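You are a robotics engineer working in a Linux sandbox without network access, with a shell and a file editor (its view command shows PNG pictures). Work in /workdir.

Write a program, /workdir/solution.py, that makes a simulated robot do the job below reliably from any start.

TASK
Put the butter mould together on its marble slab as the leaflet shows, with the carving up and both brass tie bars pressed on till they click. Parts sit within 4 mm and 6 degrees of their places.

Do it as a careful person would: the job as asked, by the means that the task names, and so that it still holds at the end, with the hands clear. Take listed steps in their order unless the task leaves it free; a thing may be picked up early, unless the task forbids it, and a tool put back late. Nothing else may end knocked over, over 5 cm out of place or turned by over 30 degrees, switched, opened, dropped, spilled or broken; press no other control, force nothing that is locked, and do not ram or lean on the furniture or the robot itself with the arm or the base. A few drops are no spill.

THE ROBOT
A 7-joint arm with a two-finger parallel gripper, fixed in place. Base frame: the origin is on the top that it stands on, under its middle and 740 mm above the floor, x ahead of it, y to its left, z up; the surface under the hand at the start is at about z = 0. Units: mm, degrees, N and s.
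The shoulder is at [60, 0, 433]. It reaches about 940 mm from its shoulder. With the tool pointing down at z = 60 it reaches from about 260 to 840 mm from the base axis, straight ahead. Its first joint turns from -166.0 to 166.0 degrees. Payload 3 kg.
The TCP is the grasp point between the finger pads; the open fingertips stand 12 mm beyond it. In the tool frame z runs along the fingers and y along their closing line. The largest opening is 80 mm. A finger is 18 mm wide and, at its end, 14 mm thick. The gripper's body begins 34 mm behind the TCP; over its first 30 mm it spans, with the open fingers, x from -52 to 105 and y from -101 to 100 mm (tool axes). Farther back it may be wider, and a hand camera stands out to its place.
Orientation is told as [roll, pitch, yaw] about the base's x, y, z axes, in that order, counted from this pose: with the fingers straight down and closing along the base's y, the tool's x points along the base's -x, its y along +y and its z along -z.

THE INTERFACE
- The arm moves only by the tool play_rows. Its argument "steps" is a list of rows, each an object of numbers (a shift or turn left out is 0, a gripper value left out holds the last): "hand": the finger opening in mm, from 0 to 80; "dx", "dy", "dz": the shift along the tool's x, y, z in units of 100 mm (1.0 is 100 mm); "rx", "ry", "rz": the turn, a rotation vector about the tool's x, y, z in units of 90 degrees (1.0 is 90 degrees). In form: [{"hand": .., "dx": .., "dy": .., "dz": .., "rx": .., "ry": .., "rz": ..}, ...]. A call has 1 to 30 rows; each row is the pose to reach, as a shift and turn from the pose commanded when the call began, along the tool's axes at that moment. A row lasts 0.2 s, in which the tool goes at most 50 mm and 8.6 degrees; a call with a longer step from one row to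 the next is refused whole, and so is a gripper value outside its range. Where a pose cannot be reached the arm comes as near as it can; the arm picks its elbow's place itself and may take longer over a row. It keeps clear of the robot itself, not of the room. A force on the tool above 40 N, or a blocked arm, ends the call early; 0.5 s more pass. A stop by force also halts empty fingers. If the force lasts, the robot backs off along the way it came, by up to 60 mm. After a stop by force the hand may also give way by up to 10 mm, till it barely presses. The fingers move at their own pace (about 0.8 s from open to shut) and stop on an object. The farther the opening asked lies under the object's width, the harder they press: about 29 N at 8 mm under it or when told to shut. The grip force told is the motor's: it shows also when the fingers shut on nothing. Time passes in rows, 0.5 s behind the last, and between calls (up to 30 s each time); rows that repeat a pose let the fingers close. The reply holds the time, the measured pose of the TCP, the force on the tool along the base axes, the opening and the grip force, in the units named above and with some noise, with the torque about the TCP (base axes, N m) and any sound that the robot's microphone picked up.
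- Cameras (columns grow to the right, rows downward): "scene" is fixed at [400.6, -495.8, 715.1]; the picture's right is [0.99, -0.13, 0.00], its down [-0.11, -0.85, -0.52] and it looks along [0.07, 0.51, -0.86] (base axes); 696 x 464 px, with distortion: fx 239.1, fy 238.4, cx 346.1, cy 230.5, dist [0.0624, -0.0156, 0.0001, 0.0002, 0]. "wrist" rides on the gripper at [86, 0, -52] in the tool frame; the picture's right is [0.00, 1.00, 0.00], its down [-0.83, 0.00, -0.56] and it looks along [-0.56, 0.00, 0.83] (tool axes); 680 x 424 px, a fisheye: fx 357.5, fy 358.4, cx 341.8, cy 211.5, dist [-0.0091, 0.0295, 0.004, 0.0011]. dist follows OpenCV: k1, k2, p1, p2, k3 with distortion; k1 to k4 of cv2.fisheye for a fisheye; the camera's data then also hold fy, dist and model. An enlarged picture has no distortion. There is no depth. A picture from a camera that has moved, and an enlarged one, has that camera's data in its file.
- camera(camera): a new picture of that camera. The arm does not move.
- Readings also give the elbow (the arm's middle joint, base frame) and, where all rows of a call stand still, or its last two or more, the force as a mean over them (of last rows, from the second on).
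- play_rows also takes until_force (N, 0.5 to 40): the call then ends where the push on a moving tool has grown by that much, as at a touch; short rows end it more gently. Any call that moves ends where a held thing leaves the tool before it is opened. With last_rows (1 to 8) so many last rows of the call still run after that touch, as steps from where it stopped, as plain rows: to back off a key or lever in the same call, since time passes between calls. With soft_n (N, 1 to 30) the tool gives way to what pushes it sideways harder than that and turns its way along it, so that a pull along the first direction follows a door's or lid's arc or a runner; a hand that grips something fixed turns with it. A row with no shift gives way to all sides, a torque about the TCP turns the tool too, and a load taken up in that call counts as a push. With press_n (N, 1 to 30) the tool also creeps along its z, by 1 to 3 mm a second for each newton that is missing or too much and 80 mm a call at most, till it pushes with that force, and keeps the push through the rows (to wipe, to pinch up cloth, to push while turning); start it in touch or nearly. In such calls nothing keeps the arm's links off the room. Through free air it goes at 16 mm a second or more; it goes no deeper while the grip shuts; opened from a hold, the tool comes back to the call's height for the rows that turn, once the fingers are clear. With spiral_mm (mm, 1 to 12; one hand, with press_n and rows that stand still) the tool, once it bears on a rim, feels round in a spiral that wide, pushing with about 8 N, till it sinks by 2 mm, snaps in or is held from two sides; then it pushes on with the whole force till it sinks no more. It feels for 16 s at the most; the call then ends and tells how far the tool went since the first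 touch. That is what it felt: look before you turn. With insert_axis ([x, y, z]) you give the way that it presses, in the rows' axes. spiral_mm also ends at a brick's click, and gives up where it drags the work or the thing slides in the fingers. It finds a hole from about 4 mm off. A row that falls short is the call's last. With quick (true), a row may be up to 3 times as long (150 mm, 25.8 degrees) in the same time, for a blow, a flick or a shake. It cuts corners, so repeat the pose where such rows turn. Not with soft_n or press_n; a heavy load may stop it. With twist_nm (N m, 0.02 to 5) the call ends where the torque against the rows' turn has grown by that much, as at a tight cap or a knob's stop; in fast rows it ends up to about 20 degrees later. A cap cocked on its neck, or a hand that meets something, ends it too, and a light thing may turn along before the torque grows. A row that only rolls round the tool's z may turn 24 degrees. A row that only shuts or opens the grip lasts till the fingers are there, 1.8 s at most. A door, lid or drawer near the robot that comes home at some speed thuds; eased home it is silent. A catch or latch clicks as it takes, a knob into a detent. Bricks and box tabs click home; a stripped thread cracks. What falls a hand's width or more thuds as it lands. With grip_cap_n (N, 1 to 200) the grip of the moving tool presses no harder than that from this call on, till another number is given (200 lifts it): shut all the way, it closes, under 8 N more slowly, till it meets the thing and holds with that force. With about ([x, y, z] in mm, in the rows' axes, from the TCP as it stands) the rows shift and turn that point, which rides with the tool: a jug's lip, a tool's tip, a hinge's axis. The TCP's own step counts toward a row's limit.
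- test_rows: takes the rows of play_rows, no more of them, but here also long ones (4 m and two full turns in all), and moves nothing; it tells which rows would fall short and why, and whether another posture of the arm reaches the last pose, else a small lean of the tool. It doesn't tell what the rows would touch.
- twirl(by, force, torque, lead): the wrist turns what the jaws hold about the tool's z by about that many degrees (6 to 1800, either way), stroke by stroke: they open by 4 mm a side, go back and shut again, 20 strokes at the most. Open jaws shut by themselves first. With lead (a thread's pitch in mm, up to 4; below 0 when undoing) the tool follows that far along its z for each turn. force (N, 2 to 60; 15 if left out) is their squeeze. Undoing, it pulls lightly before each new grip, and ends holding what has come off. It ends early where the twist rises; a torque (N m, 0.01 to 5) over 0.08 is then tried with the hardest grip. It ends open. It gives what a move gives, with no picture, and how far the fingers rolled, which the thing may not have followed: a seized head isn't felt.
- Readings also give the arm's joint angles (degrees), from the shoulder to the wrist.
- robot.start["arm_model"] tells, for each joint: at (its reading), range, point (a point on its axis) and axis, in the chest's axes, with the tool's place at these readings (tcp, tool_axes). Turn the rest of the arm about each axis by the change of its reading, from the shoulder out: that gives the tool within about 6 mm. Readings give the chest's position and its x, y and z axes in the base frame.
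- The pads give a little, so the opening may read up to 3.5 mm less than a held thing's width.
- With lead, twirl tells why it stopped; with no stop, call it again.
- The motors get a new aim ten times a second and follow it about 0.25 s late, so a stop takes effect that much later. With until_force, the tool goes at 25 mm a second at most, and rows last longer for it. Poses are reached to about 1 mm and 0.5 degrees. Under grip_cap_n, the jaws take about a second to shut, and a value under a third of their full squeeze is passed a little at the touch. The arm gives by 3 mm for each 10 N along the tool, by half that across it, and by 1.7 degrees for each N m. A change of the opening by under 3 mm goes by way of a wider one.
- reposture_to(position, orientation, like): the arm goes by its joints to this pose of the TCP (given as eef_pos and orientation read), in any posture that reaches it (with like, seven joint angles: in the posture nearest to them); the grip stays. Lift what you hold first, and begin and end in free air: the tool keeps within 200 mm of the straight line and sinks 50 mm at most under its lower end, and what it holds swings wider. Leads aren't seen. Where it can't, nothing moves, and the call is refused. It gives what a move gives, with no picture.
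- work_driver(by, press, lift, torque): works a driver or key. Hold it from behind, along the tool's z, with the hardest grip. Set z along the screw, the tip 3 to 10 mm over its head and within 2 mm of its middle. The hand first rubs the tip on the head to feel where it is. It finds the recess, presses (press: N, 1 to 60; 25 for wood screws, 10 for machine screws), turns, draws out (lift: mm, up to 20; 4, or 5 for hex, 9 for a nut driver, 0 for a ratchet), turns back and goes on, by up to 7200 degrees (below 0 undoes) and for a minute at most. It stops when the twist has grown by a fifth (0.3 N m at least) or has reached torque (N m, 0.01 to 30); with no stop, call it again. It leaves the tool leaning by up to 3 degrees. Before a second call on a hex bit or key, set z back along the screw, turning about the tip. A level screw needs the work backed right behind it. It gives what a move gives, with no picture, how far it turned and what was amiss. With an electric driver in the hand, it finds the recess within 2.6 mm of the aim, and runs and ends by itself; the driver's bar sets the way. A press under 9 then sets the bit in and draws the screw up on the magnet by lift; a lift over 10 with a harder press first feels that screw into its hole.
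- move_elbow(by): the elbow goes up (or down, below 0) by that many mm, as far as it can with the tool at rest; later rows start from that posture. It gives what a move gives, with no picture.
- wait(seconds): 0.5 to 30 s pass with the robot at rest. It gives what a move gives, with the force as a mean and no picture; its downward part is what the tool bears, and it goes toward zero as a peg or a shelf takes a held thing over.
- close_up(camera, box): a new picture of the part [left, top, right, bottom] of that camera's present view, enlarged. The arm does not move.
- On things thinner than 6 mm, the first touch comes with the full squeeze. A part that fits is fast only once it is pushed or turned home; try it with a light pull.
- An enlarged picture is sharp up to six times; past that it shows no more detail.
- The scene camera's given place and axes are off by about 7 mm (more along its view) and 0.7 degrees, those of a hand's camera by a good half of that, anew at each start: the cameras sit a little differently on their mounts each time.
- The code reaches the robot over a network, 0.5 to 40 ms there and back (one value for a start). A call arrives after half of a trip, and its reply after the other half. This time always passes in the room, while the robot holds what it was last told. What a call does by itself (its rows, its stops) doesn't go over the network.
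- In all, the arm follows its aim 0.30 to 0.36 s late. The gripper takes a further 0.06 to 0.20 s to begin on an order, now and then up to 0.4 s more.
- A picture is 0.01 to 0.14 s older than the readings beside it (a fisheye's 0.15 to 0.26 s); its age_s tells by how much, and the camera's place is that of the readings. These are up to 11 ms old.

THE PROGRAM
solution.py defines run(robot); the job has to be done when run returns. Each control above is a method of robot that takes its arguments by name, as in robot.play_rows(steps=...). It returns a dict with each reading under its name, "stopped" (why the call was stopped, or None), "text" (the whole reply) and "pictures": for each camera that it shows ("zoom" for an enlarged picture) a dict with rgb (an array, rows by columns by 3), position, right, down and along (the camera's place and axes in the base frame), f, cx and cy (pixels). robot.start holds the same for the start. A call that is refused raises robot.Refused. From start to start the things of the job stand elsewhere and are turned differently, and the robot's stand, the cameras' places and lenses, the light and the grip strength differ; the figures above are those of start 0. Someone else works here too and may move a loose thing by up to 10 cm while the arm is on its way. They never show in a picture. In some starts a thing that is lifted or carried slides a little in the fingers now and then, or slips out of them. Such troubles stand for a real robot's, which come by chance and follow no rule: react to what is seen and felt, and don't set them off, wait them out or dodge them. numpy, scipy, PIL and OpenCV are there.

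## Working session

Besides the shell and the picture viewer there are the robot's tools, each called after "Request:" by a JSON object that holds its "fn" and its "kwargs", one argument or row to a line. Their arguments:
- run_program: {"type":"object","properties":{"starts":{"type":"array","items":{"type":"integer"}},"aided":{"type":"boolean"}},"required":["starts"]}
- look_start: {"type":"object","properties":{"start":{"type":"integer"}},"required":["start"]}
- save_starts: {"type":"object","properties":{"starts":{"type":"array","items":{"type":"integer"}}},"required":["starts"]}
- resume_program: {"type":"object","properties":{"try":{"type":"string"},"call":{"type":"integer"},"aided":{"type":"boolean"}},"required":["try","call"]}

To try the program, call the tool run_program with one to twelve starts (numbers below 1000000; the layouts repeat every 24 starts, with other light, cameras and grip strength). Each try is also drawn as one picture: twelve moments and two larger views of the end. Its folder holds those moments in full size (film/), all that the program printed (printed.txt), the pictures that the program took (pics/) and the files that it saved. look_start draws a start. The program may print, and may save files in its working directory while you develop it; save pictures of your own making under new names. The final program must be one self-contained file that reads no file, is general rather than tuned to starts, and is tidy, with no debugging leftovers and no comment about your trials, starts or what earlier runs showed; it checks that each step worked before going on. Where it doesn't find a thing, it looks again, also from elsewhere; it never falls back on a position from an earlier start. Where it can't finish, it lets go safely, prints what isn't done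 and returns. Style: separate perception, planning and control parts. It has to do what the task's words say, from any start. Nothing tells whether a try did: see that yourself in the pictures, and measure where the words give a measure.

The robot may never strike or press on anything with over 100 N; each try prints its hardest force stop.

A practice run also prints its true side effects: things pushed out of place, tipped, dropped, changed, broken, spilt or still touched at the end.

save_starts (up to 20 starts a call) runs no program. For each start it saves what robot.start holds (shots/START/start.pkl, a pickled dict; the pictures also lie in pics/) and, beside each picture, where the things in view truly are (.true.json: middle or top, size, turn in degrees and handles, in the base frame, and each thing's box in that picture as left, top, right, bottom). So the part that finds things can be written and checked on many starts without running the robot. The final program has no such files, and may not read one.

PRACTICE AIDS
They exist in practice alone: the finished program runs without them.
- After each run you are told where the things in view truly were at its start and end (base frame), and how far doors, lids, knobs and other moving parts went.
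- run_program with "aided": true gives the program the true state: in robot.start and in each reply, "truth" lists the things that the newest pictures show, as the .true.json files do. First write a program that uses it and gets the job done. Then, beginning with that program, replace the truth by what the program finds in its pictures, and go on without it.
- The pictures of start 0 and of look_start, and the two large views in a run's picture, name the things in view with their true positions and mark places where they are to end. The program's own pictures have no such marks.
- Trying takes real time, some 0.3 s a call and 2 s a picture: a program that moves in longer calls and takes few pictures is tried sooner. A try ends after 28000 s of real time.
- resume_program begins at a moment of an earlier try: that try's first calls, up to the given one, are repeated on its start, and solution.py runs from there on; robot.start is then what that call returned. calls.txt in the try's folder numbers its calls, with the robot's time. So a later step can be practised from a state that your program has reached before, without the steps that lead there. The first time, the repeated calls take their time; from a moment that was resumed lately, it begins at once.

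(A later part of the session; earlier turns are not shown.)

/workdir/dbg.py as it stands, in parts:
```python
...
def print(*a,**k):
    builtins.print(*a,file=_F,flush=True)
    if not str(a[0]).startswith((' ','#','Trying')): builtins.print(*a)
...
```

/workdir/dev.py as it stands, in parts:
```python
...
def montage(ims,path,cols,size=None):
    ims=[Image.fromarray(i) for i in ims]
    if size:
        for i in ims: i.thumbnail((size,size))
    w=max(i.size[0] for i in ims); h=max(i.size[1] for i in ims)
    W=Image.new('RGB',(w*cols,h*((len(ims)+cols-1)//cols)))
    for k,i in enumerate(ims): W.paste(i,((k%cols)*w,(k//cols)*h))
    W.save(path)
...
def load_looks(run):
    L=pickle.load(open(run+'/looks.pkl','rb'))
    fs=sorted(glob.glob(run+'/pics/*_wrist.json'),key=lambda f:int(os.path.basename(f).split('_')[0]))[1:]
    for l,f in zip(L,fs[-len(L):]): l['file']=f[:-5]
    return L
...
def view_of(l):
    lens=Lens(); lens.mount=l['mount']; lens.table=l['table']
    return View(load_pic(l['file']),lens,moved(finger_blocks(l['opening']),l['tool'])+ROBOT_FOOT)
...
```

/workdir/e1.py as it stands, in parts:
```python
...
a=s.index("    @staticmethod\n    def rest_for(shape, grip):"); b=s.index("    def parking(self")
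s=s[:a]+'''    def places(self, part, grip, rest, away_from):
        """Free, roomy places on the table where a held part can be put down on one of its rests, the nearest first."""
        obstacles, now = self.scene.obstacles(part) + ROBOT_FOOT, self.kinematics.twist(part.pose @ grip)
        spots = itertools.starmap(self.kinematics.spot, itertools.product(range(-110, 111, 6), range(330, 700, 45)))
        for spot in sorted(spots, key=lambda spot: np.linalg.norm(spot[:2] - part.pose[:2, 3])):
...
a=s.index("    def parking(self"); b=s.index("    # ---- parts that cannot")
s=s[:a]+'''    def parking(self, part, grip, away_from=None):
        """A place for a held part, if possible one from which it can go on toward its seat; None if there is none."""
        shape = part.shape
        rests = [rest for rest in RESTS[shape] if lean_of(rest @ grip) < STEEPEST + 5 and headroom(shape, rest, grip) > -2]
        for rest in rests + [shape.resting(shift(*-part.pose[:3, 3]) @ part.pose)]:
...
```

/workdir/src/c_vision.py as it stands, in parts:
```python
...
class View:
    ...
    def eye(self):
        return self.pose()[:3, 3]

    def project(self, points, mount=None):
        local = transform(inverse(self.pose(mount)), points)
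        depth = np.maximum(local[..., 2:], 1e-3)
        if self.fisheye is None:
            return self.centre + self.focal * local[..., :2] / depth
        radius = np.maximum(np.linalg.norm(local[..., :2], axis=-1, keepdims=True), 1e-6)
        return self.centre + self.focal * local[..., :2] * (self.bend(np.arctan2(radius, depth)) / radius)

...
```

```bash
cd /workdir && cat src/ca_fallen.py; cat dbg.py drop.py lg.sh tr.sh t7.py t8.py; ls runs | tail -8; ls runs/023*
```

```text
# ======================================================================================
# Perception: parts that may lie in any way
# ======================================================================================


class Clues:
    """What one view tells about a part that is sought near a place.

    The picture is redrawn without distortion, at one pixel to the mm at that place.
    """

    RADIUS = 250

    def __init__(self, view, place, material, things):
        eye = view.eye()
        along = unit(place - eye)
        right = unit(np.cross(view.pose()[:3, 1], along))
        camera = shift(*eye)
        camera[:3, :3] = np.column_stack([right, np.cross(along, right), along])
        self.eye, self.focal, self.back = eye, np.linalg.norm(place - eye), inverse(camera)

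        line = np.arange(-self.RADIUS, self.RADIUS) / self.focal
        ends = transform(camera, np.stack(np.meshgrid(line, line, [1.0]), axis=-1)[:, :, 0])
        pixels = view.project(ends)
        colours = view.colours(pixels)
        depth, alike = self._known(ends[::2, ::2], view.covers, material, things)
        self.depth = cv2.resize(depth, pixels.shape[:2], interpolation=cv2.INTER_NEAREST) * view.contains(pixels)
        like = likeness(material, colours, view.lens)
        self.fill = like * (1 - 0.7 * cv2.resize(alike, pixels.shape[:2])) - (1 - like)
        self.edges = self._edges(colours)
        self.maps = None

    def _known(self, ends, covers, material, things):
        """The depth of the known things, and where they have a colour like the part's."""
        depth, alike = np.full(ends.shape[:2], 2000.0), np.zeros(ends.shape[:2])
        blocks = [(block, False) for block in covers]
        blocks += [(block, thing.shape.material.split()[-1] in material)
                   for thing in things for block in thing.blocks()]
        for block, similar in blocks:
            entry = block.entry(self.eye, ends, 1.0)
            alike[entry < depth] = similar
            depth = np.minimum(depth, entry)
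        return depth.astype(np.float32), alike.astype(np.float32)

    @staticmethod
    def _edges(colours):
        """Edge strength (0 to 1), and its product with the cosine and the sine of twice the edge normal's angle."""
        grey = colours.mean(axis=2, keepdims=True)
        vivid = (grey + 2.5 * (colours - grey)) / np.sqrt(3)
        down, across = np.gradient(vivid, axis=(0, 1)) / (20 + cv2.blur(grey, (9, 9)))[..., None]
        terms = np.dstack([across ** 2 + down ** 2, across ** 2 - down ** 2, 2 * across * down])
        terms = cv2.GaussianBlur(terms.reshape(*colours.shape[:2], 3, 3).sum(axis=3), (0, 0), 0.8)
        return terms / (terms[..., :1] + 0.025 ** 2)

    def focus(self, blur):
        """Sets how far off, in pixels, an edge may be and still count."""
        edges = cv2.GaussianBlur(self.edges, (0, 0), blur)
        fill = cv2.GaussianBlur(self.fill, (0, 0), blur) - 0.5 * edges[..., 0]
        self.maps = np.dstack([self.depth, fill, edges[..., 1:] * np.hypot(1, blur / 2)]).astype(np.float32)

    def project(self, poses, points):
        """Pixels and depths of a part's points, for many poses."""
        poses = (self.back @ poses).astype(np.float32)
        local = points.astype(np.float32) @ poses[:, :3, :3].swapaxes(1, 2) + poses[:, None, :3, 3]
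        local[..., :2] = local[..., :2] * (np.float32(self.focal) / local[..., 2:]) + self.RADIUS
        return local

    def read(self, spots):
        """The maps at some pixels; zero where the spots are hidden."""
        values = cv2.remap(self.maps, np.ascontiguousarray(spots[..., :2]), None, cv2.INTER_NEAREST)
        return values[..., 1:] * (values[..., :1] + 4 > spots[..., 2:])

    def score(self, poses, half, inner):
        """How well the part's colour fills its outline and edges lie along those of its main block."""
        fill = self.read(self.project(poses, inner))[..., 0].mean(axis=1)
        sides = [(axis, np.insert(signs, axis, 0)) for axis in range(3) for signs in rectangle(2, 2)]
        ends = np.array([(signs + way * np.eye(3)[axis]) * half for way in (-1, 1) for axis, signs in sides])
        first, second = np.split(self.project(poses, ends), 2, axis=1)
        eyes = np.einsum("nji,nj->ni", poses[:, :3, :3], self.eye - poses[:, :3, 3])
        facing = np.stack([(eyes * signs > half).any(axis=1) for _, signs in sides], axis=1)
        shares = np.linspace(0.08, 0.92, 8, dtype=np.float32)[:, None]
        spots = first[:, :, None] + shares * (second - first)[:, :, None]
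        found = self.read(spots.reshape(len(poses), -1, 3)).reshape(spots.shape).mean(axis=2)
        x, y = np.moveaxis(second - first, -1, 0)[:2]
        length = np.hypot(x, y) + 1e-3
        along = ((y * y - x * x) * found[..., 1] - 2 * x * y * found[..., 2]) / length
        return 0.6 * fill + (along * facing).sum(axis=1) / (length * facing).sum(axis=1).clip(1)


class Hunt:
    """Searches all the ways in which a part could lie near a place, among the known things."""

    REACH = 190
    INSET = 2.5

    def __init__(self, shape, place, views, things):
        self.shape, self.place = shape, place
        self.clues = [Clues(view, place, shape.material, things) for view in views]
        self.half = np.array(shape.size) / 2
        self.random = np.random.default_rng(0)
        blocks = [Box(np.eye(4), self.half)] + moved(shape.blocks[1:] if shape.knob else [], inverse(shape.middle()))
        self.inner = np.concatenate([self._grid(block) for block in blocks])

        line = np.arange(-Clues.RADIUS, Clues.RADIUS, 2.0)
        ground = np.stack(np.meshgrid(place[0] + line, place[1] + line, [0.0], indexing="ij"), axis=-1)[:, :, 0]
        self.ground = np.zeros(ground.shape[:2] + (2,))     # how low a part can sink, and how high it can rest
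        for thing in things:
            for block in thing.blocks():
                top = 1e5 * (1 - block.entry(place * (1, 1, 0) + 1e5 * UP, ground))
                sink = np.minimum(top, STAND_FLOOR) if thing.shape is STAND else top
                self.ground = np.maximum(self.ground, np.dstack([sink, top]))

    def _grid(self, block):
        lines = [np.linspace(-1, 1, int(half / 11) + 2) * (half - self.INSET) for half in block.half]
        return transform(block.pose, list(itertools.product(*lines)))

    def gaps(self, poses):
        """For each pose, the heights of its inner points over the ground."""
        points = self.inner @ poses[:, :3, :3].swapaxes(1, 2) + poses[:, None, :3, 3]
        cells = ((points[..., :2] - self.place[:2] + Clues.RADIUS + 1) / 2).astype(int).clip(0, len(self.ground) - 1)
        return points[..., 2:] - self.ground[cells[..., 0], cells[..., 1]] - self.INSET

    def scores(self, poses):
        """Poses are those of the part's middle.  It can neither sink into things nor hang in the air."""
        scores = []
        for some in np.array_split(poses, len(poses) // 2000 + 1):
            gaps = self.gaps(some)
            sunk, hanging = ramp(-gaps[..., 0], 1, 6).mean(axis=1), ramp(gaps[..., 1].min(axis=1), 5, 40)
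            scores.append(np.mean([clues.score(some, self.half, self.inner) for clues in self.clues], axis=0)
                          - 1.5 * sunk - 0.5 * hanging)
        return np.concatenate(scores)

    def seeds(self, count):
        """Random resting poses whose middles show the part's colour."""
        poses = np.tile(np.eye(4), (count, 1, 1))
        leans = self.random.normal(0, 20, (count, 3)) * (self.random.random((count, 1)) < 0.4)
        spins = np.outer(self.random.uniform(0, 360, count), UP)
        headings = np.array(HEADINGS)[self.random.integers(len(HEADINGS), size=count), :3, :3]
        poses[:, :3, :3] = (Rotation.from_rotvec(spins, degrees=True) * Rotation.from_rotvec(leans, degrees=True)
                            ).as_matrix() @ headings

        spots = self.place * (1, 1, 0) + self.random.uniform((-self.REACH, -self.REACH, 3), (self.REACH, self.REACH, 110),
                                                             (30000, 3))
        fill = np.mean([clues.read(clues.project(np.eye(4)[None], spots))[0, :, 0] for clues in self.clues], axis=0)
        odds = np.exp(7 * fill)
        poses[:, :2, 3] = spots[self.random.choice(len(spots), count, p=odds / odds.sum()), :2]
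        gaps = self.gaps(poses)
        share = self.random.choice([0.0, 0.15], count)
        rests = np.sort(gaps, axis=1)[np.arange(count), (share * gaps.shape[1]).astype(int)]
        poses[:, 2, 3] = -np.where(self.random.random(count) < 0.3, rests[:, 0], rests[:, 1])
        return poses

    def climb(self, poses, rounds, tries, strides):
        """Improves each pose by random steps, half of which keep its height and its tilt."""
        scores, rows = self.scores(poses), np.arange(len(poses))
        levers = np.sqrt(self.half @ self.half - self.half ** 2) + (20 if self.shape.knob else 0)
        for _ in range(rounds):
            trials = np.repeat(poses, tries, axis=0)
            steps = self.random.normal(size=(len(trials), 6)) * np.exp(self.random.uniform(*np.log(strides), (len(trials), 1)))
            spins = np.einsum("nij,nj->ni", trials[:, :3, :3], steps[:, 3:] / levers)
            steps[::2, 2] = spins[::2, :2] = 0
            trials[:, :3, 3] += steps[:, :3]
            trials[:, :3, :3] = Rotation.from_rotvec(spins).as_matrix() @ trials[:, :3, :3]
            merits = self.scores(trials).reshape(len(poses), tries)
            best = rows * tries + merits.argmax(axis=1)
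            poses = np.where((merits.max(axis=1) > scores)[:, None, None], trials[best], poses)
            scores = np.maximum(scores, merits.max(axis=1))
        return poses, scores

    def distinct(self, poses, scores, count):
        """The best poses that differ from each other in the room that they take up."""
        forms = np.c_[poses[:, :3, 3], (poses[:, :3, :3] * self.half @ poses[:, :3, :3].swapaxes(1, 2)).reshape(-1, 9)]
        if self.shape.knob:
            forms = np.c_[forms, 20 * poses[:, :3, 2]]
        chosen, left = [], np.argsort(-scores)
        while len(left) and len(chosen) < count:
            chosen.append(left[0])
            left = left[np.linalg.norm(forms[left] - forms[left[0]], axis=1) > 8]
        return poses[chosen]

    def best(self, count):
        """The likeliest poses of the part."""
        for clues in self.clues:
            clues.focus(3.0)
        poses = self.seeds(30000)
        poses = self.distinct(poses, self.scores(poses), 200)
        poses = self.distinct(*self.climb(poses, 14, 12, (1.5, 10)), 30)
        for clues in self.clues:
            clues.focus(1.2)
        return self.distinct(*self.climb(poses, 20, 24, (0.4, 5)), count) @ inverse(self.shape.middle())


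# ---- DEV ONLY
import pickle, time, traceback
np.set_printoptions(precision=1,suppress=True,linewidth=200)
import builtins
_F=open('log.txt','w')
def print(*a,**k):
    builtins.print(*a,file=_F,flush=True)
    if not str(a[0]).startswith((' ','#','Trying')): builtins.print(*a)
_LOG=[]; _ST={'n':0,'truth':None,'t':0}
class _R:
    def __init__(s,r): s._r=r; s.start=r.start; s.Refused=r.Refused
    def __getattr__(s,name):
        f=getattr(s._r,name)
        def g(**k):
            _ST['n']+=1
            if _ST['n']>950: raise SystemError('too many calls')
            try: d=f(**k)
            except s.Refused as e: print('   #%d REFUSED %s %s'%(_ST['n'],name,str(e)[:120])); raise
            if d.get('truth'): _ST['truth']=d['truth']
            _ST['t']=d.get('t',_ST['t'])
            keys=('t:','eef_pos','orientation','wrist_force','ft_torque','opening','gripper_force','joint angles','elbow','chest','mean force','truth','joints allow','stops so far')
            x=' | '.join(l[:170] for l in d['text'].split('\n') if l and not l.startswith(keys))
            if x and name not in('camera','close_up') and not (x.startswith('stopped in row') and 'as much as was asked' in x and 'heard' not in x):
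                x=x.replace("the force on the tool changed by as much as was asked; the commanded pose now lies on the row's line","F")
                print('   #%d %s pos %s op %s: %s'%(_ST['n'],name,d.get('eef_pos'),d.get('opening'),x[:330]))
            return d
        return g
def _fmt(a):
    if isinstance(a,Thing): return a.shape.name
    if isinstance(a,Shape): return a.name
    if isinstance(a,Grasp): return 'G(%s at %s grip %s %s roll %.0f)'%(a.part.shape.name,a.part.pose[:2,3],a.grip[:3,3],rotation_vector(a.grip@TOOL_DOWN),gap(a.grip,a.closing)[1])
    if isinstance(a,Slide): return 'Slide(%s at %s by %s)'%(a.part.shape.name,a.part.pose[:2,3],a.step[:2,3])
    if isinstance(a,np.ndarray) and a.shape==(4,4): return 'P(%s %.0f)'%(a[:3,3],yaw_of(a))
    if isinstance(a,Fit): return 'Fit(%s %.2f n%d d%.1f)'%(_fmt(a.pose),a.support,a.count,a.doubt)
    if isinstance(a,float): return '%.1f'%a
    if isinstance(a,list): return '[%d]'%len(a)
    return str(a)[:60]
def _trace(cls,name,post=None,pre=True):
    if not hasattr(cls,name): return
    f=getattr(cls,name)
    def g(self,*a,**k):
        if pre: print('#%d t%.0f %s(%s)'%(_ST['n'],_ST['t'],name,', '.join(map(_fmt,a))))
        before=post(self,a,None,None) if post else None
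        r=f(self,*a,**k)
        if post: post(self,a,r,before if before is not None else 0)
        return r
    setattr(cls,name,g)
def _d(A,B):
    d=inverse(A)@B; return np.r_[d[:3,3],rotation_vector(d)]
_last=[None]
_rp=refine_pose
def refine_pose(*a,**k):
    r=_rp(*a,**k); _last.append(r); del _last[:-12]; return r
def _sup(pose):
    f=[x for x in _last if x is not None and x.pose is pose]
    return 'sup %.2f n%d d%.1f'%(f[-1].support,f[-1].count,f[-1].doubt) if f else 'nofit '+' '.join('%.2f/%.1f'%(x.support,x.doubt) for x in _last[-2:] if x)
def _p_part(self,a,r,b):
    if b is None: return a[0].pose.copy()
    print('     %s -> %s %s %s'%(a[0].shape.name,r,_d(b,a[0].pose),_sup(a[0].pose)))
def _p_mould(self,a,r,b):
    if b is None: return self.slab.pose.copy()
    print('     mould -> %s %s z%.1f %s'%(r,_d(b,self.slab.pose)[[0,1,5]],self.slab.pose[2,3],_sup(self.slab.pose)))
def _p_seat(self,a,r,b):
    if b is not None: print('     seating %s %s'%(_d(self.slab.pose@a[0].seat,r.pose),_sup(r.pose)))
def _p_low(self,a,r,b):
    if b is not None: print('     lower -> %.1f %s'%(r,_d(a[0],self.arm.pose)[:2]))
def _p_scene(self,a,r,b):
    if b is not None: print('     scene:',', '.join('%s %s %.0f'%(t.shape.name,t.pose[:3,3].round(),yaw_of(t.pose)) for t in self.scene.things() if t.seat is None),'mount',self.hand.lens.mount)
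for _n in ('survey','calibrate','find_mould','take','put_aside','line_up','insert','press_home','inspect','withdraw','search','slide'): _trace(Job,_n)
for _n in ('explore',): _trace(Job,_n,_p_scene)
for _n in ('put_down','feel_in'): _trace(Hand,_n)
_trace(Hand,'lower',_p_low,False)
def _p_stand(self,a,r,b):
    if b is None: return self.stand.pose.copy()
    if gap(b,self.stand.pose)[0]>3: print('     stand moved',_d(b,self.stand.pose)[[0,1,5]])
_trace(Scene,'follow_stand',_p_stand,False)
_trace(Scene,'locate',_p_part,False); _trace(Scene,'locate_held',_p_part,False); _trace(Scene,'locate_mould',_p_mould,False); _trace(Scene,'seating',_p_seat,False)
def _p_cruise(self,a,r,b):
    if b is not None:
        q=self.planner.kinematics.solve(self.arm.pose)
        if q is None or np.abs(q-self.arm.joints).max()>25: print('     posture',self.arm.joints.round(),None if q is None else q.round())
_trace(Hand,'cruise',_p_cruise,False)
def _p_str(self,a,r,b):
    if b is None: return (self.arm.joints.round(),self.arm.pose,_ST['t'])
    if _ST['t']>b[2] and (gap(b[1],self.arm.pose)[0]>2 or _ST.get('v')): print('     straighten',b[0],'->',self.arm.joints.round(),'tool %.1f %.1f'%gap(b[1],self.arm.pose),'%.1fs'%(_ST['t']-b[2]))
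_trace(Hand,'straighten',_p_str,False)
_FALL=[]
_ff=Scene.find_fallen
def _ff2(self,shape,place,views):
    things=[(t.shape.name,t.pose.copy(),t.seat,False) for t in self.things()]
    r=_ff(self,shape,place,views)
    _FALL.append(dict(shape=shape.name,place=place,things=things,looks=[v.index for v in views],found=None if r is None else r.pose.copy(),n=_ST['n']))
    tr=[t for v in views for t in (_LOG[v.index]['truth'] or []) if shape.name in t['name']]
    tr=min(tr,key=lambda t:np.linalg.norm(np.subtract(t['centre'],place if r is None else r.middle())),default=None)
    print('     fallen %s ->'%shape.name,None if r is None else '%s att %d up %s'%(r.middle(),r.attitude(),(r.pose[2,:3]*100).round()),'true',tr and (tr['centre'],tr.get('tilt'),tr['foot_top_z']))
    return r
Scene.find_fallen=_ff2
def _p_or(self,a,r,b):
    if b is None: return a[0].pose.copy()
    print('     orient',['%.2f'%mark_evidence(a[0].shape,a[0].shape.turned(b,h),[v.behind(self.obstacles(a[0])) for v in a[1]]) for h in LOOKALIKES[a[0].shape]],'up',(a[0].pose[2,:3]*100).round())
_trace(Scene,'orient',_p_or,False)
_look=Hand.look
def _look2(self):
    v=_look(self); v.index=len(_LOG)
    _LOG.append(dict(n=_ST['n'],tool=self.arm.pose,opening=self.arm.opening,mount=self.lens.mount.copy(),table=self.lens.table.copy(),truth=_ST['truth'],
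        things=[(t.shape.name,t.pose.copy(),t.seat,t is self.held) for t in self.scene.things()],grip=self.grip,by=[f.name for f in traceback.extract_stack()[-5:-1]]))
    return v
Hand.look=_look2
_run=run
def run(robot):
    t0=time.process_time()
    try: _run(_R(robot))
    except SystemError as e: print('ABORT',e)
    finally:
        pickle.dump(_LOG,open('looks.pkl','wb')); pickle.dump(_FALL,open('falls.pkl','wb')); print('END calls',_ST['n'],'t',_ST['t'],'cpu %.0f'%(time.process_time()-t0))


# ---- DEV ONLY: forced drops
import zlib
_DROP={'rng':None,'left':None,'hand':None,'seen':{}}
_ODDS={'carved plate':0.3,'side board':0.8,'end board':0.6,'tie bar':0.5,'butter press':0.6}
_take=Hand.take
def _take2(self,grasp):
    if _DROP['rng'] is None: _DROP['rng']=np.random.default_rng(zlib.crc32(self.scene.slab.pose.tobytes()))
    r=_DROP['rng']; key=(grasp.part.shape.name,len(self.scene.built())); _DROP['hand']=self; _DROP['left']=None
    if key not in _DROP['seen'] and sum(_DROP['seen'].values())<4:
        _DROP['seen'][key]=r.random()<_ODDS[key[0]]
        if _DROP['seen'][key]: _DROP['left']=int(r.integers(10,34))
    _take(self,grasp)
Hand.take=_take2
_play=Arm.play
def _play2(self,steps,hand=None,**o):
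    H=_DROP['hand']
    if H is None or H.held is None or _DROP['left'] is None or hand is not None or o: return _play(self,steps,hand,**o)
    k=_DROP['left']
    if k>=len(steps): _DROP['left']-=len(steps); return _play(self,steps,hand,**o)
    _DROP['left']=None; r=_DROP['rng']
    if k: _play(self,steps[:k])
    part=moved(H.load(),self.pose); room=separation(part,H.scene.obstacles(H.held)+[TABLE])
    tilt=r.normal(0,1,3)*(7,7,0)*(room>30)
    tilt*=min(1,16/max(np.linalg.norm(tilt),1e-6))
    if tilt.any(): _play(self,[turn(*tilt*s) for s in (.33,.66,1)])
    print('     FORCED DROP %s at %s room %.0f tilt %s'%(H.held.shape.name,self.pose[:3,3],room,tilt))
    _play(self,[np.eye(4)]*3,min(80,self.opening+10)); _play(self,[np.eye(4)]*4,0); self.stopped='forced'
Arm.play=_play2
#!/bin/bash
# lg.sh run from to : condensed log between call numbers
grep -v "lower ->\|posture \|scene:" runs/$1/log.txt | awk -v a=${2:-0} -v b=${3:-99999} '{ if (match($0,/^ *#[0-9]+/)) { n=substr($0,RSTART,RLENGTH); gsub(/[ #]/,"",n); n+=0 } if (n>=a && n<=b) print }' | sed 's/the commanded pose is now the measured one//; s/out of reach, approached as far as the arm can: row [0-9]*//; s/  */ /g' | cut -c1-${W:-200}
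#!/bin/bash
# tr.sh runs : troubles only
for r in "$@"; do echo "== $r"; ./lg.sh $r | grep "Trying\|FORCED\|fallen\|put_down\|press_home\|stand moved\|slide(\|No \|blocked\|above 40\|While\|find_mould\|orient" | cut -c1-${W:-150} | awk '{k=substr($0,1,40); c[k]++; if (c[k]<=(index($0,"Trying")?4:2)) print}'; done
from dev import *
L=load_looks(sys.argv[1]); ims=[]
for l in L:
    if int(sys.argv[2])<=l['n']<=int(sys.argv[3]):
        v=view_of(l); sc,h=scene_of(l); print(l['n'],l['by'][-2:],l['tool'][:3,3])
        im=None
        for t in sc.parts: im=draw(v,t.shape,t.pose,im)
        ims.append(im)
montage(ims,'v/a.png',2)
from dev_fall import *
run,idx=sys.argv[1],list(map(int,sys.argv[2:])); ims=[]
for r,i,f,ls,tr in cases([run]):
    if i in idx:
        sc,sh,views=setup(f,ls); views=sc.screened(views)
        H=Hunt(sh,f['place'],views,sc.things()); b=H.best(4)
        print(i,tr,[(p@sh.middle())[:3,3].round() for p in b],H.scores(b@sh.middle()))
        c=np.array(tr['centre']) if tr else f['place']
        for v,cl in list(zip(views,H.clues))[-3:]:
            q=v.project(c).astype(int); im=draw(v,sh,b[0]); x,y=np.clip(q-80,0,(520,264))
            ims.append(cv2.resize(im[y:y+160,x:x+160],(300,300)))
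            q=cl.project(np.eye(4)[None],c[None])[0,0,:2].astype(int); x,y=np.clip(q-75,0,350)
            m=np.dstack([cl.fill*.5+.5,cl.edges[...,0],cl.fill*.5+.5])[y:y+150,x:x+150]
            ims.append(cv2.resize((m*255).clip(0,255).astype(np.uint8),(300,300)))
montage(ims,'v/a.png',6)
023_start15
023_start16
023_start17
023_start18
023_start20
023_start21
023_start22
023_start23
runs/023_start10:
calls.txt
falls.pkl
film
film.png
log.txt
looks.pkl
pics
printed.txt
solution.py

runs/023_start14:
calls.txt
falls.pkl
film
film.png
log.txt
looks.pkl
pics
printed.txt
solution.py

runs/023_start15:
calls.txt
falls.pkl
film
film.png
log.txt
looks.pkl
pics
printed.txt
solution.py

runs/023_start16:
calls.txt
falls.pkl
film
film.png
log.txt
looks.pkl
pics
printed.txt
solution.py

runs/023_start17:
calls.txt
falls.pkl
film
film.png
log.txt
looks.pkl
pics
printed.txt
solution.py

runs/023_start18:
calls.txt
falls.pkl
film
film.png
log.txt
looks.pkl
pics
printed.txt
solution.py

runs/023_start20:
calls.txt
falls.pkl
film
film.png
log.txt
looks.pkl
pics
printed.txt
solution.py

runs/023_start21:
calls.txt
falls.pkl
film
film.png
log.txt
looks.pkl
pics
printed.txt
solution.py

runs/023_start22:
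calls.txt
falls.pkl
film
film.png
log.txt
looks.pkl
pics
printed.txt
solution.py

runs/023_start23:
calls.txt
falls.pkl
film
film.png
log.txt
looks.pkl
pics
printed.txt
solution.py
```

```bash
cd /workdir && ./tr.sh 023_start20 023_start23 023_start17 023_start15
```

```text
== 023_start20
 FORCED DROP carved plate at [356.4 -54.9 114.4] room 12 tilt [-0. 0. 0.]
Trying again: the carved plate slipped out of the fingers
 fallen carved plate -> [371.1 -9.6 32. ] att 2 up [ 0. -0. -100.] true ([370.0, -9.0, 34.0], 176, [23.0, 46.0])
 fallen carved plate -> [370.9 -9.4 32. ] att 2 up [ 0. -0. -100.] true ([370.0, -9.0, 34.0], 176, [23.0, 46.0])
 orient ['0.00', '0.38'] up [ 0. 0. 100.]
Trying again: the carved plate is no longer at its place
 fallen carved plate -> [371. -9.9 32. ] att 0 up [ -0. -0. 100.] true ([370.0, -9.0, 34.0], 176, [23.0, 46.0])
 fallen carved plate -> [371.2 -9.8 32. ] att 2 up [ 0. -0. -100.] true ([370.0, -9.0, 34.0], 176, [23.0, 46.0])
 orient ['0.00', '0.37'] up [ 0. 0. 100.]
Trying again: the carved plate is no longer at its place
 fallen carved plate -> [371. -9.8 32. ] att 0 up [ -0. -0. 100.] true ([370.0, -9.0, 34.0], 176, [23.0, 46.0])
 fallen carved plate -> [371.1 -9.7 32. ] att 0 up [ 0. 0. 100.] true ([370.0, -9.0, 34.0], 176, [23.0, 46.0])
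 orient ['0.36', '0.00'] up [ 0. 0. 100.]
#182 t366 put_down(P([606.5 96.3 0. ] 150))
Trying again: the carved plate slipped out of the fingers
 fallen carved plate -> [318.3 45.3 35.3] att 0 up [-0. 15. 99.] true ([317.0, 46.0, 36.0], 171, [24.0, 49.0])
 fallen carved plate -> [318.3 45.2 35.5] att 0 up [ 0. -15. 99.] true ([317.0, 46.0, 36.0], 171, [24.0, 49.0])
 orient ['0.28', '0.00'] up [ 0. -15. 99.]
#264 t534 put_down(P([293.1 230.4 54. ] -60))
#316 t642 press_home(carved plate)
Trying again: the carved plate does not sit in its place
 fallen carved plate -> [303.6 41.5 35.7] att 0 up [ 1. -15. 99.] true ([302.0, 43.0, 37.0], 171, [24.0, 49.0])
 fallen carved plate -> [303.8 41.6 35.8] att 0 up [ 0. -13. 99.] true ([302.0, 43.0, 37.0], 171, [24.0, 49.0])
 orient ['0.37', '0.00'] up [ 0. -13. 99.]
#384 t787 press_home(carved plate)
Trying again: the carved plate does not sit in its place
 fallen carved plate -> [305.5 41.3 37.1] att 2 up [ 1. 17. -99.] true ([305.0, 41.0, 37.0], 170, [24.0, 49.0])
 fallen carved plate -> [306.3 40.5 36.6] att 2 up [ 0. -16. -99.] true ([305.0, 41.0, 37.0], 170, [24.0, 49.0])
 orient ['0.00', '0.45'] up [ 0. 16. 99.]
Trying again: the hand was held up on its way
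#452 t957 press_home(carved plate)
Trying again: the carved plate does not sit in its place
 fallen carved plate -> [309. 43.7 36.5] att 2 up [ 0. -0. -100.] true ([308.0, 45.0, 37.0], 180, [29.0, 45.0])
 fallen carved plate -> [309. 43.9 36.4] att 0 up [ 0. -0. 100.] true ([308.0, 45.0, 37.0], 180, [29.0, 45.0])
 orient ['0.39', '0.00'] up [ 0. -0. 100.]
#518 t1100 press_home(carved plate)
Trying again: the carved plate does not sit in its place
 fallen carved plate -> [308.2 38.1 35.5] att 2 up [ 0. 16. -99.] true ([307.0, 39.0, 37.0], 171, [24.0, 49.0])
 fallen carved plate -> [308.2 38. 35.7] att 0 up [ 0. -15. 99.] true ([307.0, 39.0, 37.0], 171, [24.0, 49.0])
 orient ['0.42', '0.00'] up [ 0. -15. 99.]
== 023_start23
 FORCED DROP side board at [358.9 673.6 93.3] room 31 tilt [0.1 6.5 0. ]
Trying again: the side board slipped out of the fingers
 fallen side board -> [365.3 606. 26. ] att 0 up [ -0. -0. 100.] true ([366.0, 607.0, 26.0], 0, [0.0, 52.0])
#354 t590 press_home(tie bar)
 FORCED DROP butter press at [317. 260. 121.6] room 42 tilt [3.7 3.1 0. ]
Trying again: the butter press slipped out of the fingers
 fallen butter press -> [318.5 260.7 5.9] att 0 up [ -0. 0. 100.] true ([319.0, 261.0, 37.0], 0, [0.0, 74.0])
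#435 t727 press_home(end board)
Trying again: the end board does not sit in its place
 fallen end board -> None true ([249.0, 536.0, 50.0], 0, [24.0, 76.0])
 fallen end board -> None true ([249.0, 536.0, 50.0], 0, [24.0, 76.0])
 fallen end board -> None true ([234.0, 417.0, 50.0], 0, [24.0, 76.0])
No end board was found so far.
 fallen end board -> None true ([234.0, 417.0, 50.0], 0, [24.0, 76.0])
No end board was found so far.
== 023_start17
Trying again: the carved plate slipped out of the fingers
 fallen carved plate -> [313. 353.8 32. ] att 2 up [ 0. 0. -100.] true ([313.0, 355.0, 32.0], 0, [24.0, 40.0])
 fallen carved plate -> [312.9 353.9 32. ] att 2 up [ 0. 0. -100.] true ([313.0, 355.0, 32.0], 0, [24.0, 40.0])
 orient ['0.00', '0.36'] up [ 0. -0. 100.]
#98 t176 press_home(carved plate)
Trying again: the side board slipped out of the fingers
 fallen side board -> [221. 627.6 19.3] att 2 up [-14. -99. 0.] true ([221.0, 628.0, 21.0], 90, [0.0, 42.0])
 fallen side board -> [221. 627.2 19.9] att 2 up [ 14. -99. 0.] true ([221.0, 628.0, 21.0], 90, [0.0, 42.0])
 fallen end board -> [304.5 572.5 34.7] att 0 up [ 1. -54. 84.] true ([305.0, 574.0, 36.0], 35, [11.0, 60.0])
#171 t354 put_down(P([155.9 657.3 85. ] -90))
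#200 t410 put_down(P([ 82.4 644.6 52. ] -150))
 FORCED DROP side board at [ 73.4 636.7 97.1] room 58 tilt [ 3.7 -0.7 0. ]
Trying again: the side board slipped out of the fingers
 fallen side board -> [110.5 613.6 9. ] att 2 up [ -0. 100. 0.] true ([111.0, 615.0, 9.0], 90, [0.0, 18.0])
 fallen side board -> [110.5 613.8 9. ] att 2 up [ 0. 100. 0.] true ([111.0, 615.0, 9.0], 90, [0.0, 18.0])
Trying again: the side board slipped out of the fingers
 fallen side board -> [107. 628.9 9. ] att 2 up [ 0. 100. 0.] true ([107.0, 630.0, 9.0], 90, [0.0, 18.0])
 fallen side board -> [106.9 629. 9. ] att 2 up [ 0. 100. 0.] true ([107.0, 630.0, 9.0], 90, [0.0, 18.0])
#331 t671 put_down(P([ 69.4 667.1 85. ] 120))
Trying again: the hand was held up on its way
Trying again: the hand was held up on its way
Trying again: the hand was held up on its way
Trying again: the hand was held up on its way
== 023_start15
 FORCED DROP side board at [579.2 266.1 155.1] room 32 tilt [ 4.3 -6.5 0. ]
Trying again: the side board slipped out of the fingers
 fallen side board -> [550.6 236.6 43.4] att 2 up [-18. -93. 31.] true ([551.0, 236.0, 44.0], 72, [12.0, 76.0])
 fallen side board -> [550.6 236.8 43.4] att 2 up [-18. -94. 30.] true ([551.0, 236.0, 44.0], 72, [12.0, 76.0])
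#149 t289 put_down(P([458.5 282.5 85. ] -120))
Trying again: the side board is no longer at its place
 fallen side board -> [446.5 260.9 85. ] att 1 up [-100. 0. 0.] true ([447.0, 260.0, 85.0], 90, [0.0, 170.0])
 fallen side board -> [446.5 260.9 85. ] att 1 up [-100. 0. 0.] true ([447.0, 260.0, 85.0], 90, [0.0, 170.0])
#201 t410 put_down(P([381.7 270. 52. ] -150))
 FORCED DROP end board at [687.6 278. 147.2] room 41 tilt [ 1. -14.8 -0. ]
Trying again: the end board slipped out of the fingers
 fallen end board -> [607.7 347.2 26. ] att 0 up [ 0. -0. 100.] true ([609.0, 347.0, 26.0], 180, [0.0, 52.0])
 fallen end board -> [607.9 347.4 26. ] att 0 up [ -0. 0. 100.] true ([609.0, 347.0, 26.0], 180, [0.0, 52.0])
 FORCED DROP tie bar at [383.2 -35. 118.2] room 90 tilt [ 2.8 8.9 -0. ]
Trying again: the tie bar slipped out of the fingers
 stand moved [ 8.6 -4. 0.4]
 fallen tie bar -> [383.9 -21.7 8. ] att 2 up [ 0. -100. -0.] true ([385.0, -23.0, 8.0], 90, [0.0, 16.0])
 fallen tie bar -> [384. -21.5 8. ] att 2 up [ 0. -0. -100.] true ([385.0, -23.0, 8.0], 90, [0.0, 16.0])
 orient ['-0.08', '-0.35', '0.00', '-0.04'] up [ 0. 0. 100.]
Trying again: the tie bar did not go in
Trying again: the tie bar did not go in
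Trying again: the tie bar did not go in
#537 t1085 put_down(P([519.6 385.7 1.7] 150))
Trying again: the tie bar did not go in
#596 t1230 put_down(P([519.6 385.7 2.1] 150))
#680 t1435 put_down(P([519.6 385.7 2.5] 150))
#745 t1585 put_down(P([519.6 385.7 1.4] 150))
#814 t1740 put_down(P([519.6 385.7 2.2] 150))
#832 t1773 put_down(P([519.6 385.7 0. ] 150))
```

```bash
cd /workdir && export OMP_NUM_THREADS=1 OPENBLAS_NUM_THREADS=1; ./lg.sh 023_start15 385 470 | head -70; cat dev.py dev_fall.py
```

```text
#386 t747 take(G(tie bar at [432. 21.8] grip [ 0. 0. 15.] [0. 0. 0.] roll 0))
 tie bar -> True [ 2.4 0.2 0. -0. -0. -0.2] sup 0.83 n115 d0.2
#397 t770 line_up(P([-75. 0. 76.] 90))
 tie bar -> True [-2.9 -0.4 -0.4 0.1 -0.3 0.3] sup 0.91 n92 d0.5
 mould -> True [0.2 0.9 0.1] z0.5 sup 0.76 n816 d0.1
 tie bar -> True [-0.2 -0.1 0.2 0. 0.1 -0.1] sup 0.95 n93 d0.5
 mould -> True [-0.1 -0. 0. ] z0.3 sup 0.71 n727 d0.1
#412 t788 insert(P([-75. 0. 76.] 90))
 #414 play_rows pos [521.0, 150.7, 91.2] op 15.8: heard: snap | stopped in row 7: F, as far along as the tool got
 mould -> True [ 0. -0. 0.] z0.4 sup 0.71 n752 d0.1
 seating [ 0.7 0.2 -0.7 -0. -0.6 -0.1] sup 0.91 n122 d0.7
#419 t799 take(G(tie bar at [281.5 -44.7] grip [ 0. 0. 16.6] [-15.7 0. 179.3] roll 0))
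 tie bar -> True [ 0.5 -0.5 0. 0. 0. 0.2] sup 0.89 n115 d0.3
#432 t827 line_up(P([75. 0. 76.] -90))
 FORCED DROP tie bar at [383.2 -35. 118.2] room 90 tilt [ 2.8 8.9 -0. ]
 #437 play_rows pos [384.2, -35.0, 118.3] op 25.9: heard: thud
Trying again: the tie bar slipped out of the fingers
#440 t838 search(tie bar, [382.9 -35.7 20. ])
 stand moved [ 8.6 -4. 0.4]
 fallen tie bar -> [383.9 -21.7 8. ] att 2 up [ 0. -100. -0.] true ([385.0, -23.0, 8.0], 90, [0.0, 16.0])
 fallen tie bar -> [384. -21.5 8. ] att 2 up [ 0. -0. -100.] true ([385.0, -23.0, 8.0], 90, [0.0, 16.0])
 orient ['-0.08', '-0.35', '0.00', '-0.04'] up [ 0. 0. 100.]
#461 t881 take(G(tie bar at [384. -21.5] grip [ 0. 0. 15.] [0. 0. 0.] roll 0))
 tie bar -> True [-0.1 -0.5 0. -0. 0. -0. ] sup 0.96 n115 d0.2
import glob,pickle,sys,time,os
for _f in sorted(glob.glob('/workdir/src/*.py')): exec(compile(open(_f).read(),_f,'exec'))
from PIL import Image
np.set_printoptions(precision=2,suppress=True,linewidth=170)
SH={'marble slab':SLAB,'carved plate':PLATE,'grooved side board':SIDE,'dark end board':END,'brass tie bar':BAR,'butter press':PRESS}
def true_pose(t):
    return flat_pose(*t['centre'][:2],t['foot_top_z'][0],t['yaw']+(90 if t['name'] in('dark end board','brass tie bar') else 0))
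def draw(view,shape,pose,img=None,blocks=(),tol=0.5):
    img=view.rgb.astype(np.uint8).copy() if img is None else img
    p=EdgeProbe(view,shape,pose,3,blocks)
    if p.count:
        f,w=p.match(np.zeros(p.count),tol)
        for q,ww in zip(p.pixels,w): cv2.circle(img,tuple((q*16).round().astype(int)),20,(int(255*(1-ww)),0 if ww<.5 else 255,255 if ww>=.5 else 0),-1,cv2.LINE_AA,4)
    return img
def montage(ims,path,cols,size=None):
    ims=[Image.fromarray(i) for i in ims]
    if size:
        for i in ims: i.thumbnail((size,size))
    w=max(i.size[0] for i in ims); h=max(i.size[1] for i in ims)
    W=Image.new('RGB',(w*cols,h*((len(ims)+cols-1)//cols)))
    for k,i in enumerate(ims): W.paste(i,((k%cols)*w,(k//cols)*h))
    W.save(path)
def ortho(view,pose,xr,yr,z,ppm=10,grid=5):
    xs=np.arange(xr[0],xr[1],1/ppm); ys=np.arange(yr[1],yr[0],-1/ppm)
    X,Y=np.meshgrid(xs,ys); P=transform(pose,np.dstack([X,Y,np.full_like(X,z)]))
    im=view.colours(view.project(P)).clip(0,255).astype(np.uint8)
    if grid:
        for x in range(int(np.ceil(xr[0]/grid))*grid,int(xr[1]),grid):
            u=int(round((x-xr[0])*ppm)); im[::4,u]=(255,0,0); cv2.putText(im,str(x),(u+1,10),0,0.35,(255,255,0))
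        for y in range(int(np.ceil(yr[0]/grid))*grid+grid,int(yr[1]),grid):
            u=int(round((yr[1]-y)*ppm)); im[min(u,len(im)-1),::4]=(255,0,0); cv2.putText(im,str(y),(1,u-1),0,0.35,(255,255,0))
    return im

def layout(n):
    """all true things of layout n"""
    import json
    th={}
    fs=glob.glob('/workdir/shots/%d/pics/*.true.json'%n)+glob.glob('/workdir/shots/%d/pics/*.true.json'%(n+24))
    for f in fs:
        for t in json.load(open(f))['things']: th[(t['name'],round(t['centre'][0]/8),round(t['centre'][1]/8))]=t
    return list(th.values())
def cmp_scene(sc,truth):
    out=[]
    for th in sc.things():
        nm={'side board':'grooved side board','end board':'dark end board','tie bar':'brass tie bar','leaflet':'butter mould leaflet'}.get(th.shape.name,th.shape.name)
        Ts=[true_pose(t)@shift(y=-97*('leaflet' in nm)) for t in truth if t['name']==nm]
        if not Ts: out.append(th.shape.name+' ?'); continue
        T=min(Ts,key=lambda T:np.linalg.norm(T[:3,3]-th.pose[:3,3])); d=inverse(T)@th.pose
        a=wrap(yaw_of(d),360 if th.shape in(SIDE,LEAFLET) else 180); e=np.linalg.norm(d[:3,3])
        bad=e>(5 if th.shape not in(LEAFLET,STAND) else 12) or abs(a)>3
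        out.append(('!!' if bad else '')+'%s %.0f/%.0f'%(th.shape.name.split()[-2 if 'board'==th.shape.name.split()[-1] else -1],e,a))
    miss=[s.name for s in Scene.KIT if sc.missing(s)]
    return ', '.join(out)+('  MISSING '+str(miss) if miss else '')

import json
NAMES={s.name:s for s in (SLAB,PLATE,SIDE,END,BAR,PRESS,STAND,LEAFLET)}
def load_looks(run):
    L=pickle.load(open(run+'/looks.pkl','rb'))
    fs=sorted(glob.glob(run+'/pics/*_wrist.json'),key=lambda f:int(os.path.basename(f).split('_')[0]))[1:]
    for l,f in zip(L,fs[-len(L):]): l['file']=f[:-5]
    return L
def load_pic(f):
    p=json.load(open(f+'.json')); p['rgb']=np.array(Image.open(f+'.png').convert('RGB')); return p
def view_of(l):
    lens=Lens(); lens.mount=l['mount']; lens.table=l['table']
    return View(load_pic(l['file']),lens,moved(finger_blocks(l['opening']),l['tool'])+ROBOT_FOOT)
def scene_of(l):
    sc=Scene(); held=None
    for name,pose,seat,h in l['things']:
        sh=NAMES[name] if name in NAMES else [s for s in globals().values() if isinstance(s,Shape) and s.name==name][0]
        t=Thing(sh,pose.copy(),seat)
        if sh is SLAB: sc.slab=t
        elif sh is LEAFLET: sc.leaflet=t
        elif sh is STAND: sc.stand=t
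        else: sc.parts.append(t)
        if h: held=t
    return sc,held
from dev import *
TN={'side board':'grooved side board','end board':'dark end board','tie bar':'brass tie bar'}
def cases(pats):
    for pat in pats:
      for run in sorted(glob.glob('runs/'+pat)):
        if not os.path.exists(run+'/falls.pkl') or not glob.glob(run+'/pics/*'): continue
        L=load_looks(run)
        for i,f in enumerate(pickle.load(open(run+'/falls.pkl','rb'))):
            nm=TN.get(f['shape'],f['shape']); known=[p for n,p,_,_ in f['things'] if n==f['shape']]
            sh=NAMES[f['shape']]
            tr=[t for k in f['looks'] for t in L[k]['truth'] or [] if t['name']==nm and all(np.linalg.norm((p@sh.middle())[:3,3]-t['centre'])>12 for p in known)]
            tr=tr[-1] if tr else None
            if tr and tr['foot_top_z'][0]>60 and tr['centre'][2]>110: continue
            yield run[5:],i,f,[L[k] for k in f['looks']],tr
def setup(f,ls):
    sc,_=scene_of(f); return sc,NAMES[f['shape']],[view_of(l) for l in ls]
def judge(part,tr,place):
    near=tr is not None and np.abs(np.subtract(tr['centre'],place)[:2]).max()<170
    if part is None: return 'MISS' if near else 'ok-none'
    if tr is None: return 'FALSE'
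    e=np.linalg.norm(part.middle()-tr['centre']); c=corners_of(part.blocks())[:,2]
    if part.shape is PRESS: e=np.linalg.norm(transform(part.pose,(0,0,37))-tr['centre'])
    dz=np.abs(np.array([c.min(),c.max()])-tr['foot_top_z']).max()
    return ('ok' if e<3.5 and dz<3.5 else 'ROUGH' if e<8 and dz<10 else 'WRONG')+' %.1f %.1f'%(e,dz)
if __name__=='__main__':
    sel=os.environ.get('SH',''); half=os.environ.get('H'); n=0; T=0
    for k,(run,i,f,ls,tr) in enumerate(cases(sys.argv[1:])):
        if sel not in f['shape'] or (half and k%2!=int(half)): continue
        sc,sh,views=setup(f,ls); t=time.process_time(); p=sc.find_fallen(sh,f['place'],views); t=time.process_time()-t
        r=judge(p,tr,f['place']); n+=1; T+=t
        if not r.startswith('ok') or os.environ.get('ALL'): print(run,i,f['shape'],len(ls),r,tr and (tr['centre'],tr.get('tilt')),None if p is None else p.middle().round(),flush=True)
    print(n,'cases, %.1f s each'%(T/n))
```

```bash
cd /workdir && export OMP_NUM_THREADS=1 OPENBLAS_NUM_THREADS=1; cat > t10.py <<'E'
from dev import *
L=load_looks(sys.argv[1]); c=np.array(eval(sys.argv[4])); ims=[]; R=int(sys.argv[5]) if len(sys.argv)>5 else 70
for l in L:
    if int(sys.argv[2])<=l['n']<=int(sys.argv[3]):
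        v=view_of(l); q=v.project(c).astype(int); x,y=np.clip(q-R,0,(680-2*R,424-2*R))
        im=np.array(Image.open(l['file']+'.png').convert('RGB'))
        ims.append(cv2.resize(im[y:y+2*R,x:x+2*R],(420,420),interpolation=cv2.INTER_CUBIC)); print(l['n'],v.eye())
montage(ims,'v/a.png',3)
E
python3 t10.py runs/023_start15 440 466 "(384,-22,8)" 80
```

```text
444 [420.6  102.8  313.44]
448 [320.8  -28.98 340.55]
452 [ 392.27 -177.47  313.43]
456 [381.7    2.83 233.17]
461 [384.03 -43.81 233.56]
466 [295.29 -21.93 158.64]
```

View /workdir/v/a.png

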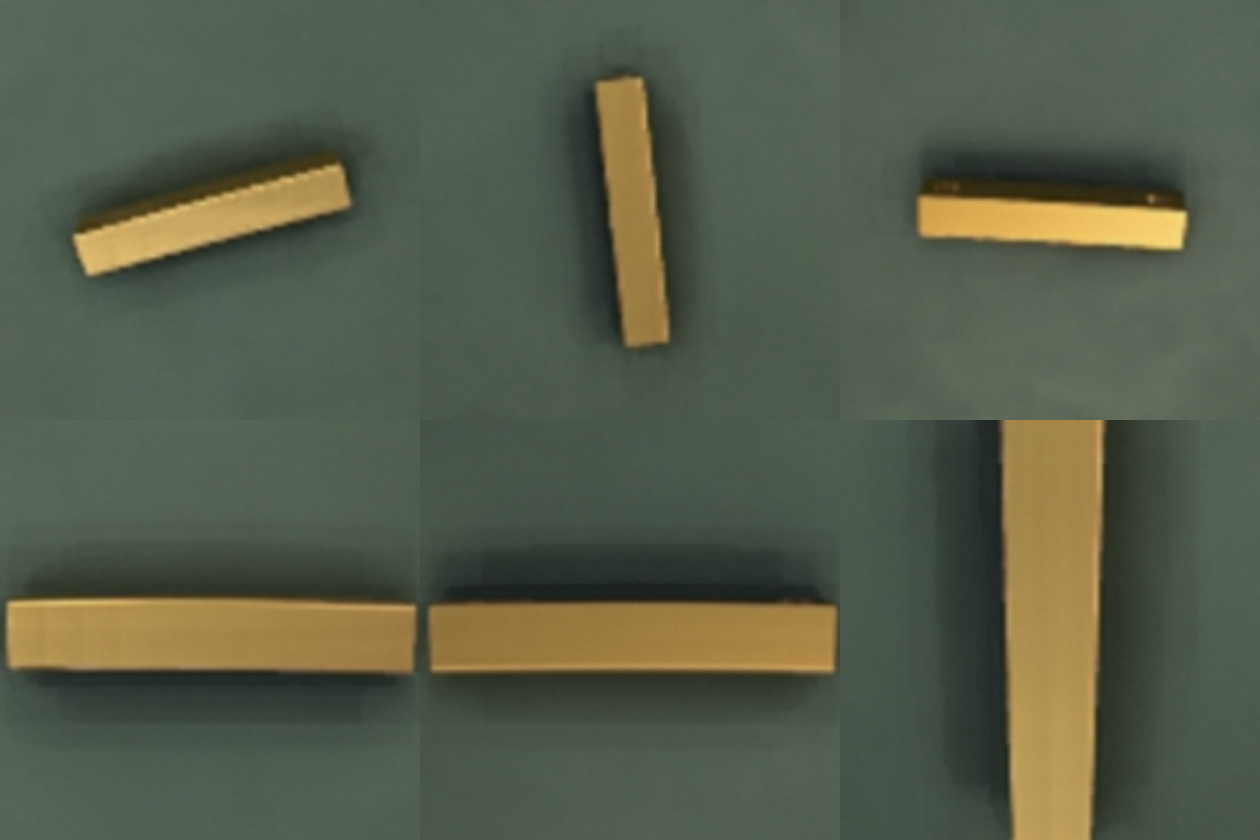

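```bash
cd /workdir && export OMP_NUM_THREADS=1 OPENBLAS_NUM_THREADS=1; ./lg.sh 023_start23 325 450 | head -80; grep -n "lower ->" runs/023_start23/log.txt | tail -22
```

```text
#330 t535 line_up(P([75. 0. 76.] 90))
 tie bar -> True [-1.4 0.4 -0.8 -0.2 1.9 -0.2] sup 0.66 n77 d0.8
 mould -> True [-0.3 -0.4 0. ] z1.1 sup 0.74 n764 d0.1
 tie bar -> True [ 0.1 -0.2 0.2 0.1 0.3 -0.1] sup 0.71 n79 d0.6
 mould -> True [ 0.3 -0.1 -0. ] z0.9 sup 0.74 n634 d0.1
#346 t556 insert(P([75. 0. 76.] 90))
#347 t559 feel_in()
 #348 play_rows pos [230.6, 547.6, 101.8] op 15.6: the tool went since the first touch: [-7.3, -5.6, -1.3]
#349 t571 feel_in()
 #350 play_rows pos [227.8, 542.8, 92.8] op 15.6: the tool went since the first touch: [-1.7, -5.4, -8.4] | stopped in row 3: it sank and bears again, or is held from two sides; 
#354 t590 press_home(tie bar)
#360 t604 take(G(butter press at [315.8 259.7] grip [ 0. 0. 62.] [0. 0. 0.] roll 0))
 butter press -> True [ 1.1 -1.4 -0. -0. 0. -0.4] sup 0.78 n216 d0.2
 FORCED DROP butter press at [317. 260. 121.6] room 42 tilt [3.7 3.1 0. ]
Trying again: the butter press slipped out of the fingers
#374 t629 search(butter press, [320.7 258. 20. ])
 fallen butter press -> [318.5 260.7 5.9] att 0 up [ -0. 0. 100.] true ([319.0, 261.0, 37.0], 0, [0.0, 74.0])
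#384 t648 take(G(butter press at [318.5 260.7] grip [ 0. 0. 62.] [ 0. 0. 180.] roll 0))
 butter press -> True [-0.3 0.3 -0. 0. -0. -0. ] sup 0.83 n216 d0.2
#393 t675 line_up(P([ 0. 0. 40.] 180))
 butter press -> True [ 0.7 -0.2 1.1 0.5 -1.2 -0.2] sup 0.60 n180 d0.6
 mould -> True [-0.7 -0.4 -0. ] z0.7 sup 0.78 n415 d0.2
 butter press -> True [-1. 0.2 -0.9 -0.2 1.3 0.6] sup 0.80 n180 d0.5
 mould -> True [-0.2 1. 0. ] z2.9 sup 0.82 n319 d0.2
 butter press -> True [ 0. -0.2 -0.3 0.2 0.1 -0. ] sup 0.83 n179 d0.5
 mould -> True [ 0.6 -0.7 -0.1] z0.6 sup 0.81 n410 d0.2
 butter press -> True [ 0.3 0.2 0.3 -0.4 -0.1 0. ] sup 0.81 n179 d0.5
 mould -> True [-0.2 -0.1 0. ] z0.9 sup 0.77 n406 d0.2
#421 t701 insert(P([ 0. 0. 40.] 180))
 mould -> True [ 0.1 0.2 -0. ] z0.9 sup 0.55 n668 d0.2
 seating [-0.9 -0.1 -1.6 0.2 -0.5 -0. ] sup 0.77 n152 d0.6
#429 t718 inspect()
 mould -> True [-0.2 -0.5 -0.1] z-0.2 sup 0.55 n1612 d0.1
 seating [-0.2 -0.6 -0.2 0.5 -0.2 0.1] sup 0.75 n249 d1.4
 mould -> True [-0. 0.2 0. ] z0.1 sup 0.55 n1744 d0.1
 seating [-0.2 -0.2 2.2 0.2 0.3 0.3] sup 0.10 n124 d1.4
#435 t727 press_home(end board)
Trying again: the end board does not sit in its place
#440 t740 search(end board, [247.8 535.2 20. ])
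 fallen end board -> None true ([249.0, 536.0, 50.0], 0, [24.0, 76.0])
30:     lower -> -3.8 [-0.3  0.2]
31:     lower -> -0.5 [-0.2 -0.1]
49:     lower -> -3.5 [-1.3 -0.5]
50:     lower -> 37.1 [ 6.  -0.1]
53:     lower -> -0.6 [-1.1 -0.1]
64:     lower -> -3.3 [-0.3 -0.1]
65:     lower -> -0.5 [-0.4 -0.5]
76:     lower -> -4.3 [-0.2 -0.4]
77:     lower -> -0.6 [ 0.1 -0.6]
88:     lower -> -3.3 [0.2 0.3]
90:     lower -> -0.0 [-0.3  0.1]
91:     lower -> -0.0 [-0.3  0.1]
102:     lower -> -0.3 [ 0.6 -0.5]
105:     lower -> 6.1 [-6.2  4.9]
108:     lower -> -2.0 [-8.6 10. ]
109:     lower -> -2.2 [-8.5 10.2]
111:     lower -> -0.3 [-0.3 -0.1]
112:     lower -> -0.8 [-0.4 -0.2]
131:     lower -> -4.1 [ 0.3 -0.4]
132:     lower -> -0.9 [-0.7 -0. ]
141:     lower -> 4.3 [ 0.6 -0.5]
142:     lower -> 16.3 [ 2.2 -0.5]
```

```bash
cd /workdir && export OMP_NUM_THREADS=1 OPENBLAS_NUM_THREADS=1; python3 t10.py runs/023_start23 345 436 "(245,500,70)" 170
```

```text
364 [312.53 173.05 202.6 ]
378 [197.16 327.06 312.4 ]
381 [245.61  56.56 263.37]
384 [460.93 232.14 311.41]
388 [308.92 173.78 203.7 ]
397 [230.22 389.95 246.69]
406 [231.11 386.56 212.98]
410 [228.82 389.16 218.19]
419 [230.93 388.84 216.09]
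429 [229.22 388.84 215.39]
432 [138.73 439.24 282.09]
435 [292.13 382.4  283.39]
```

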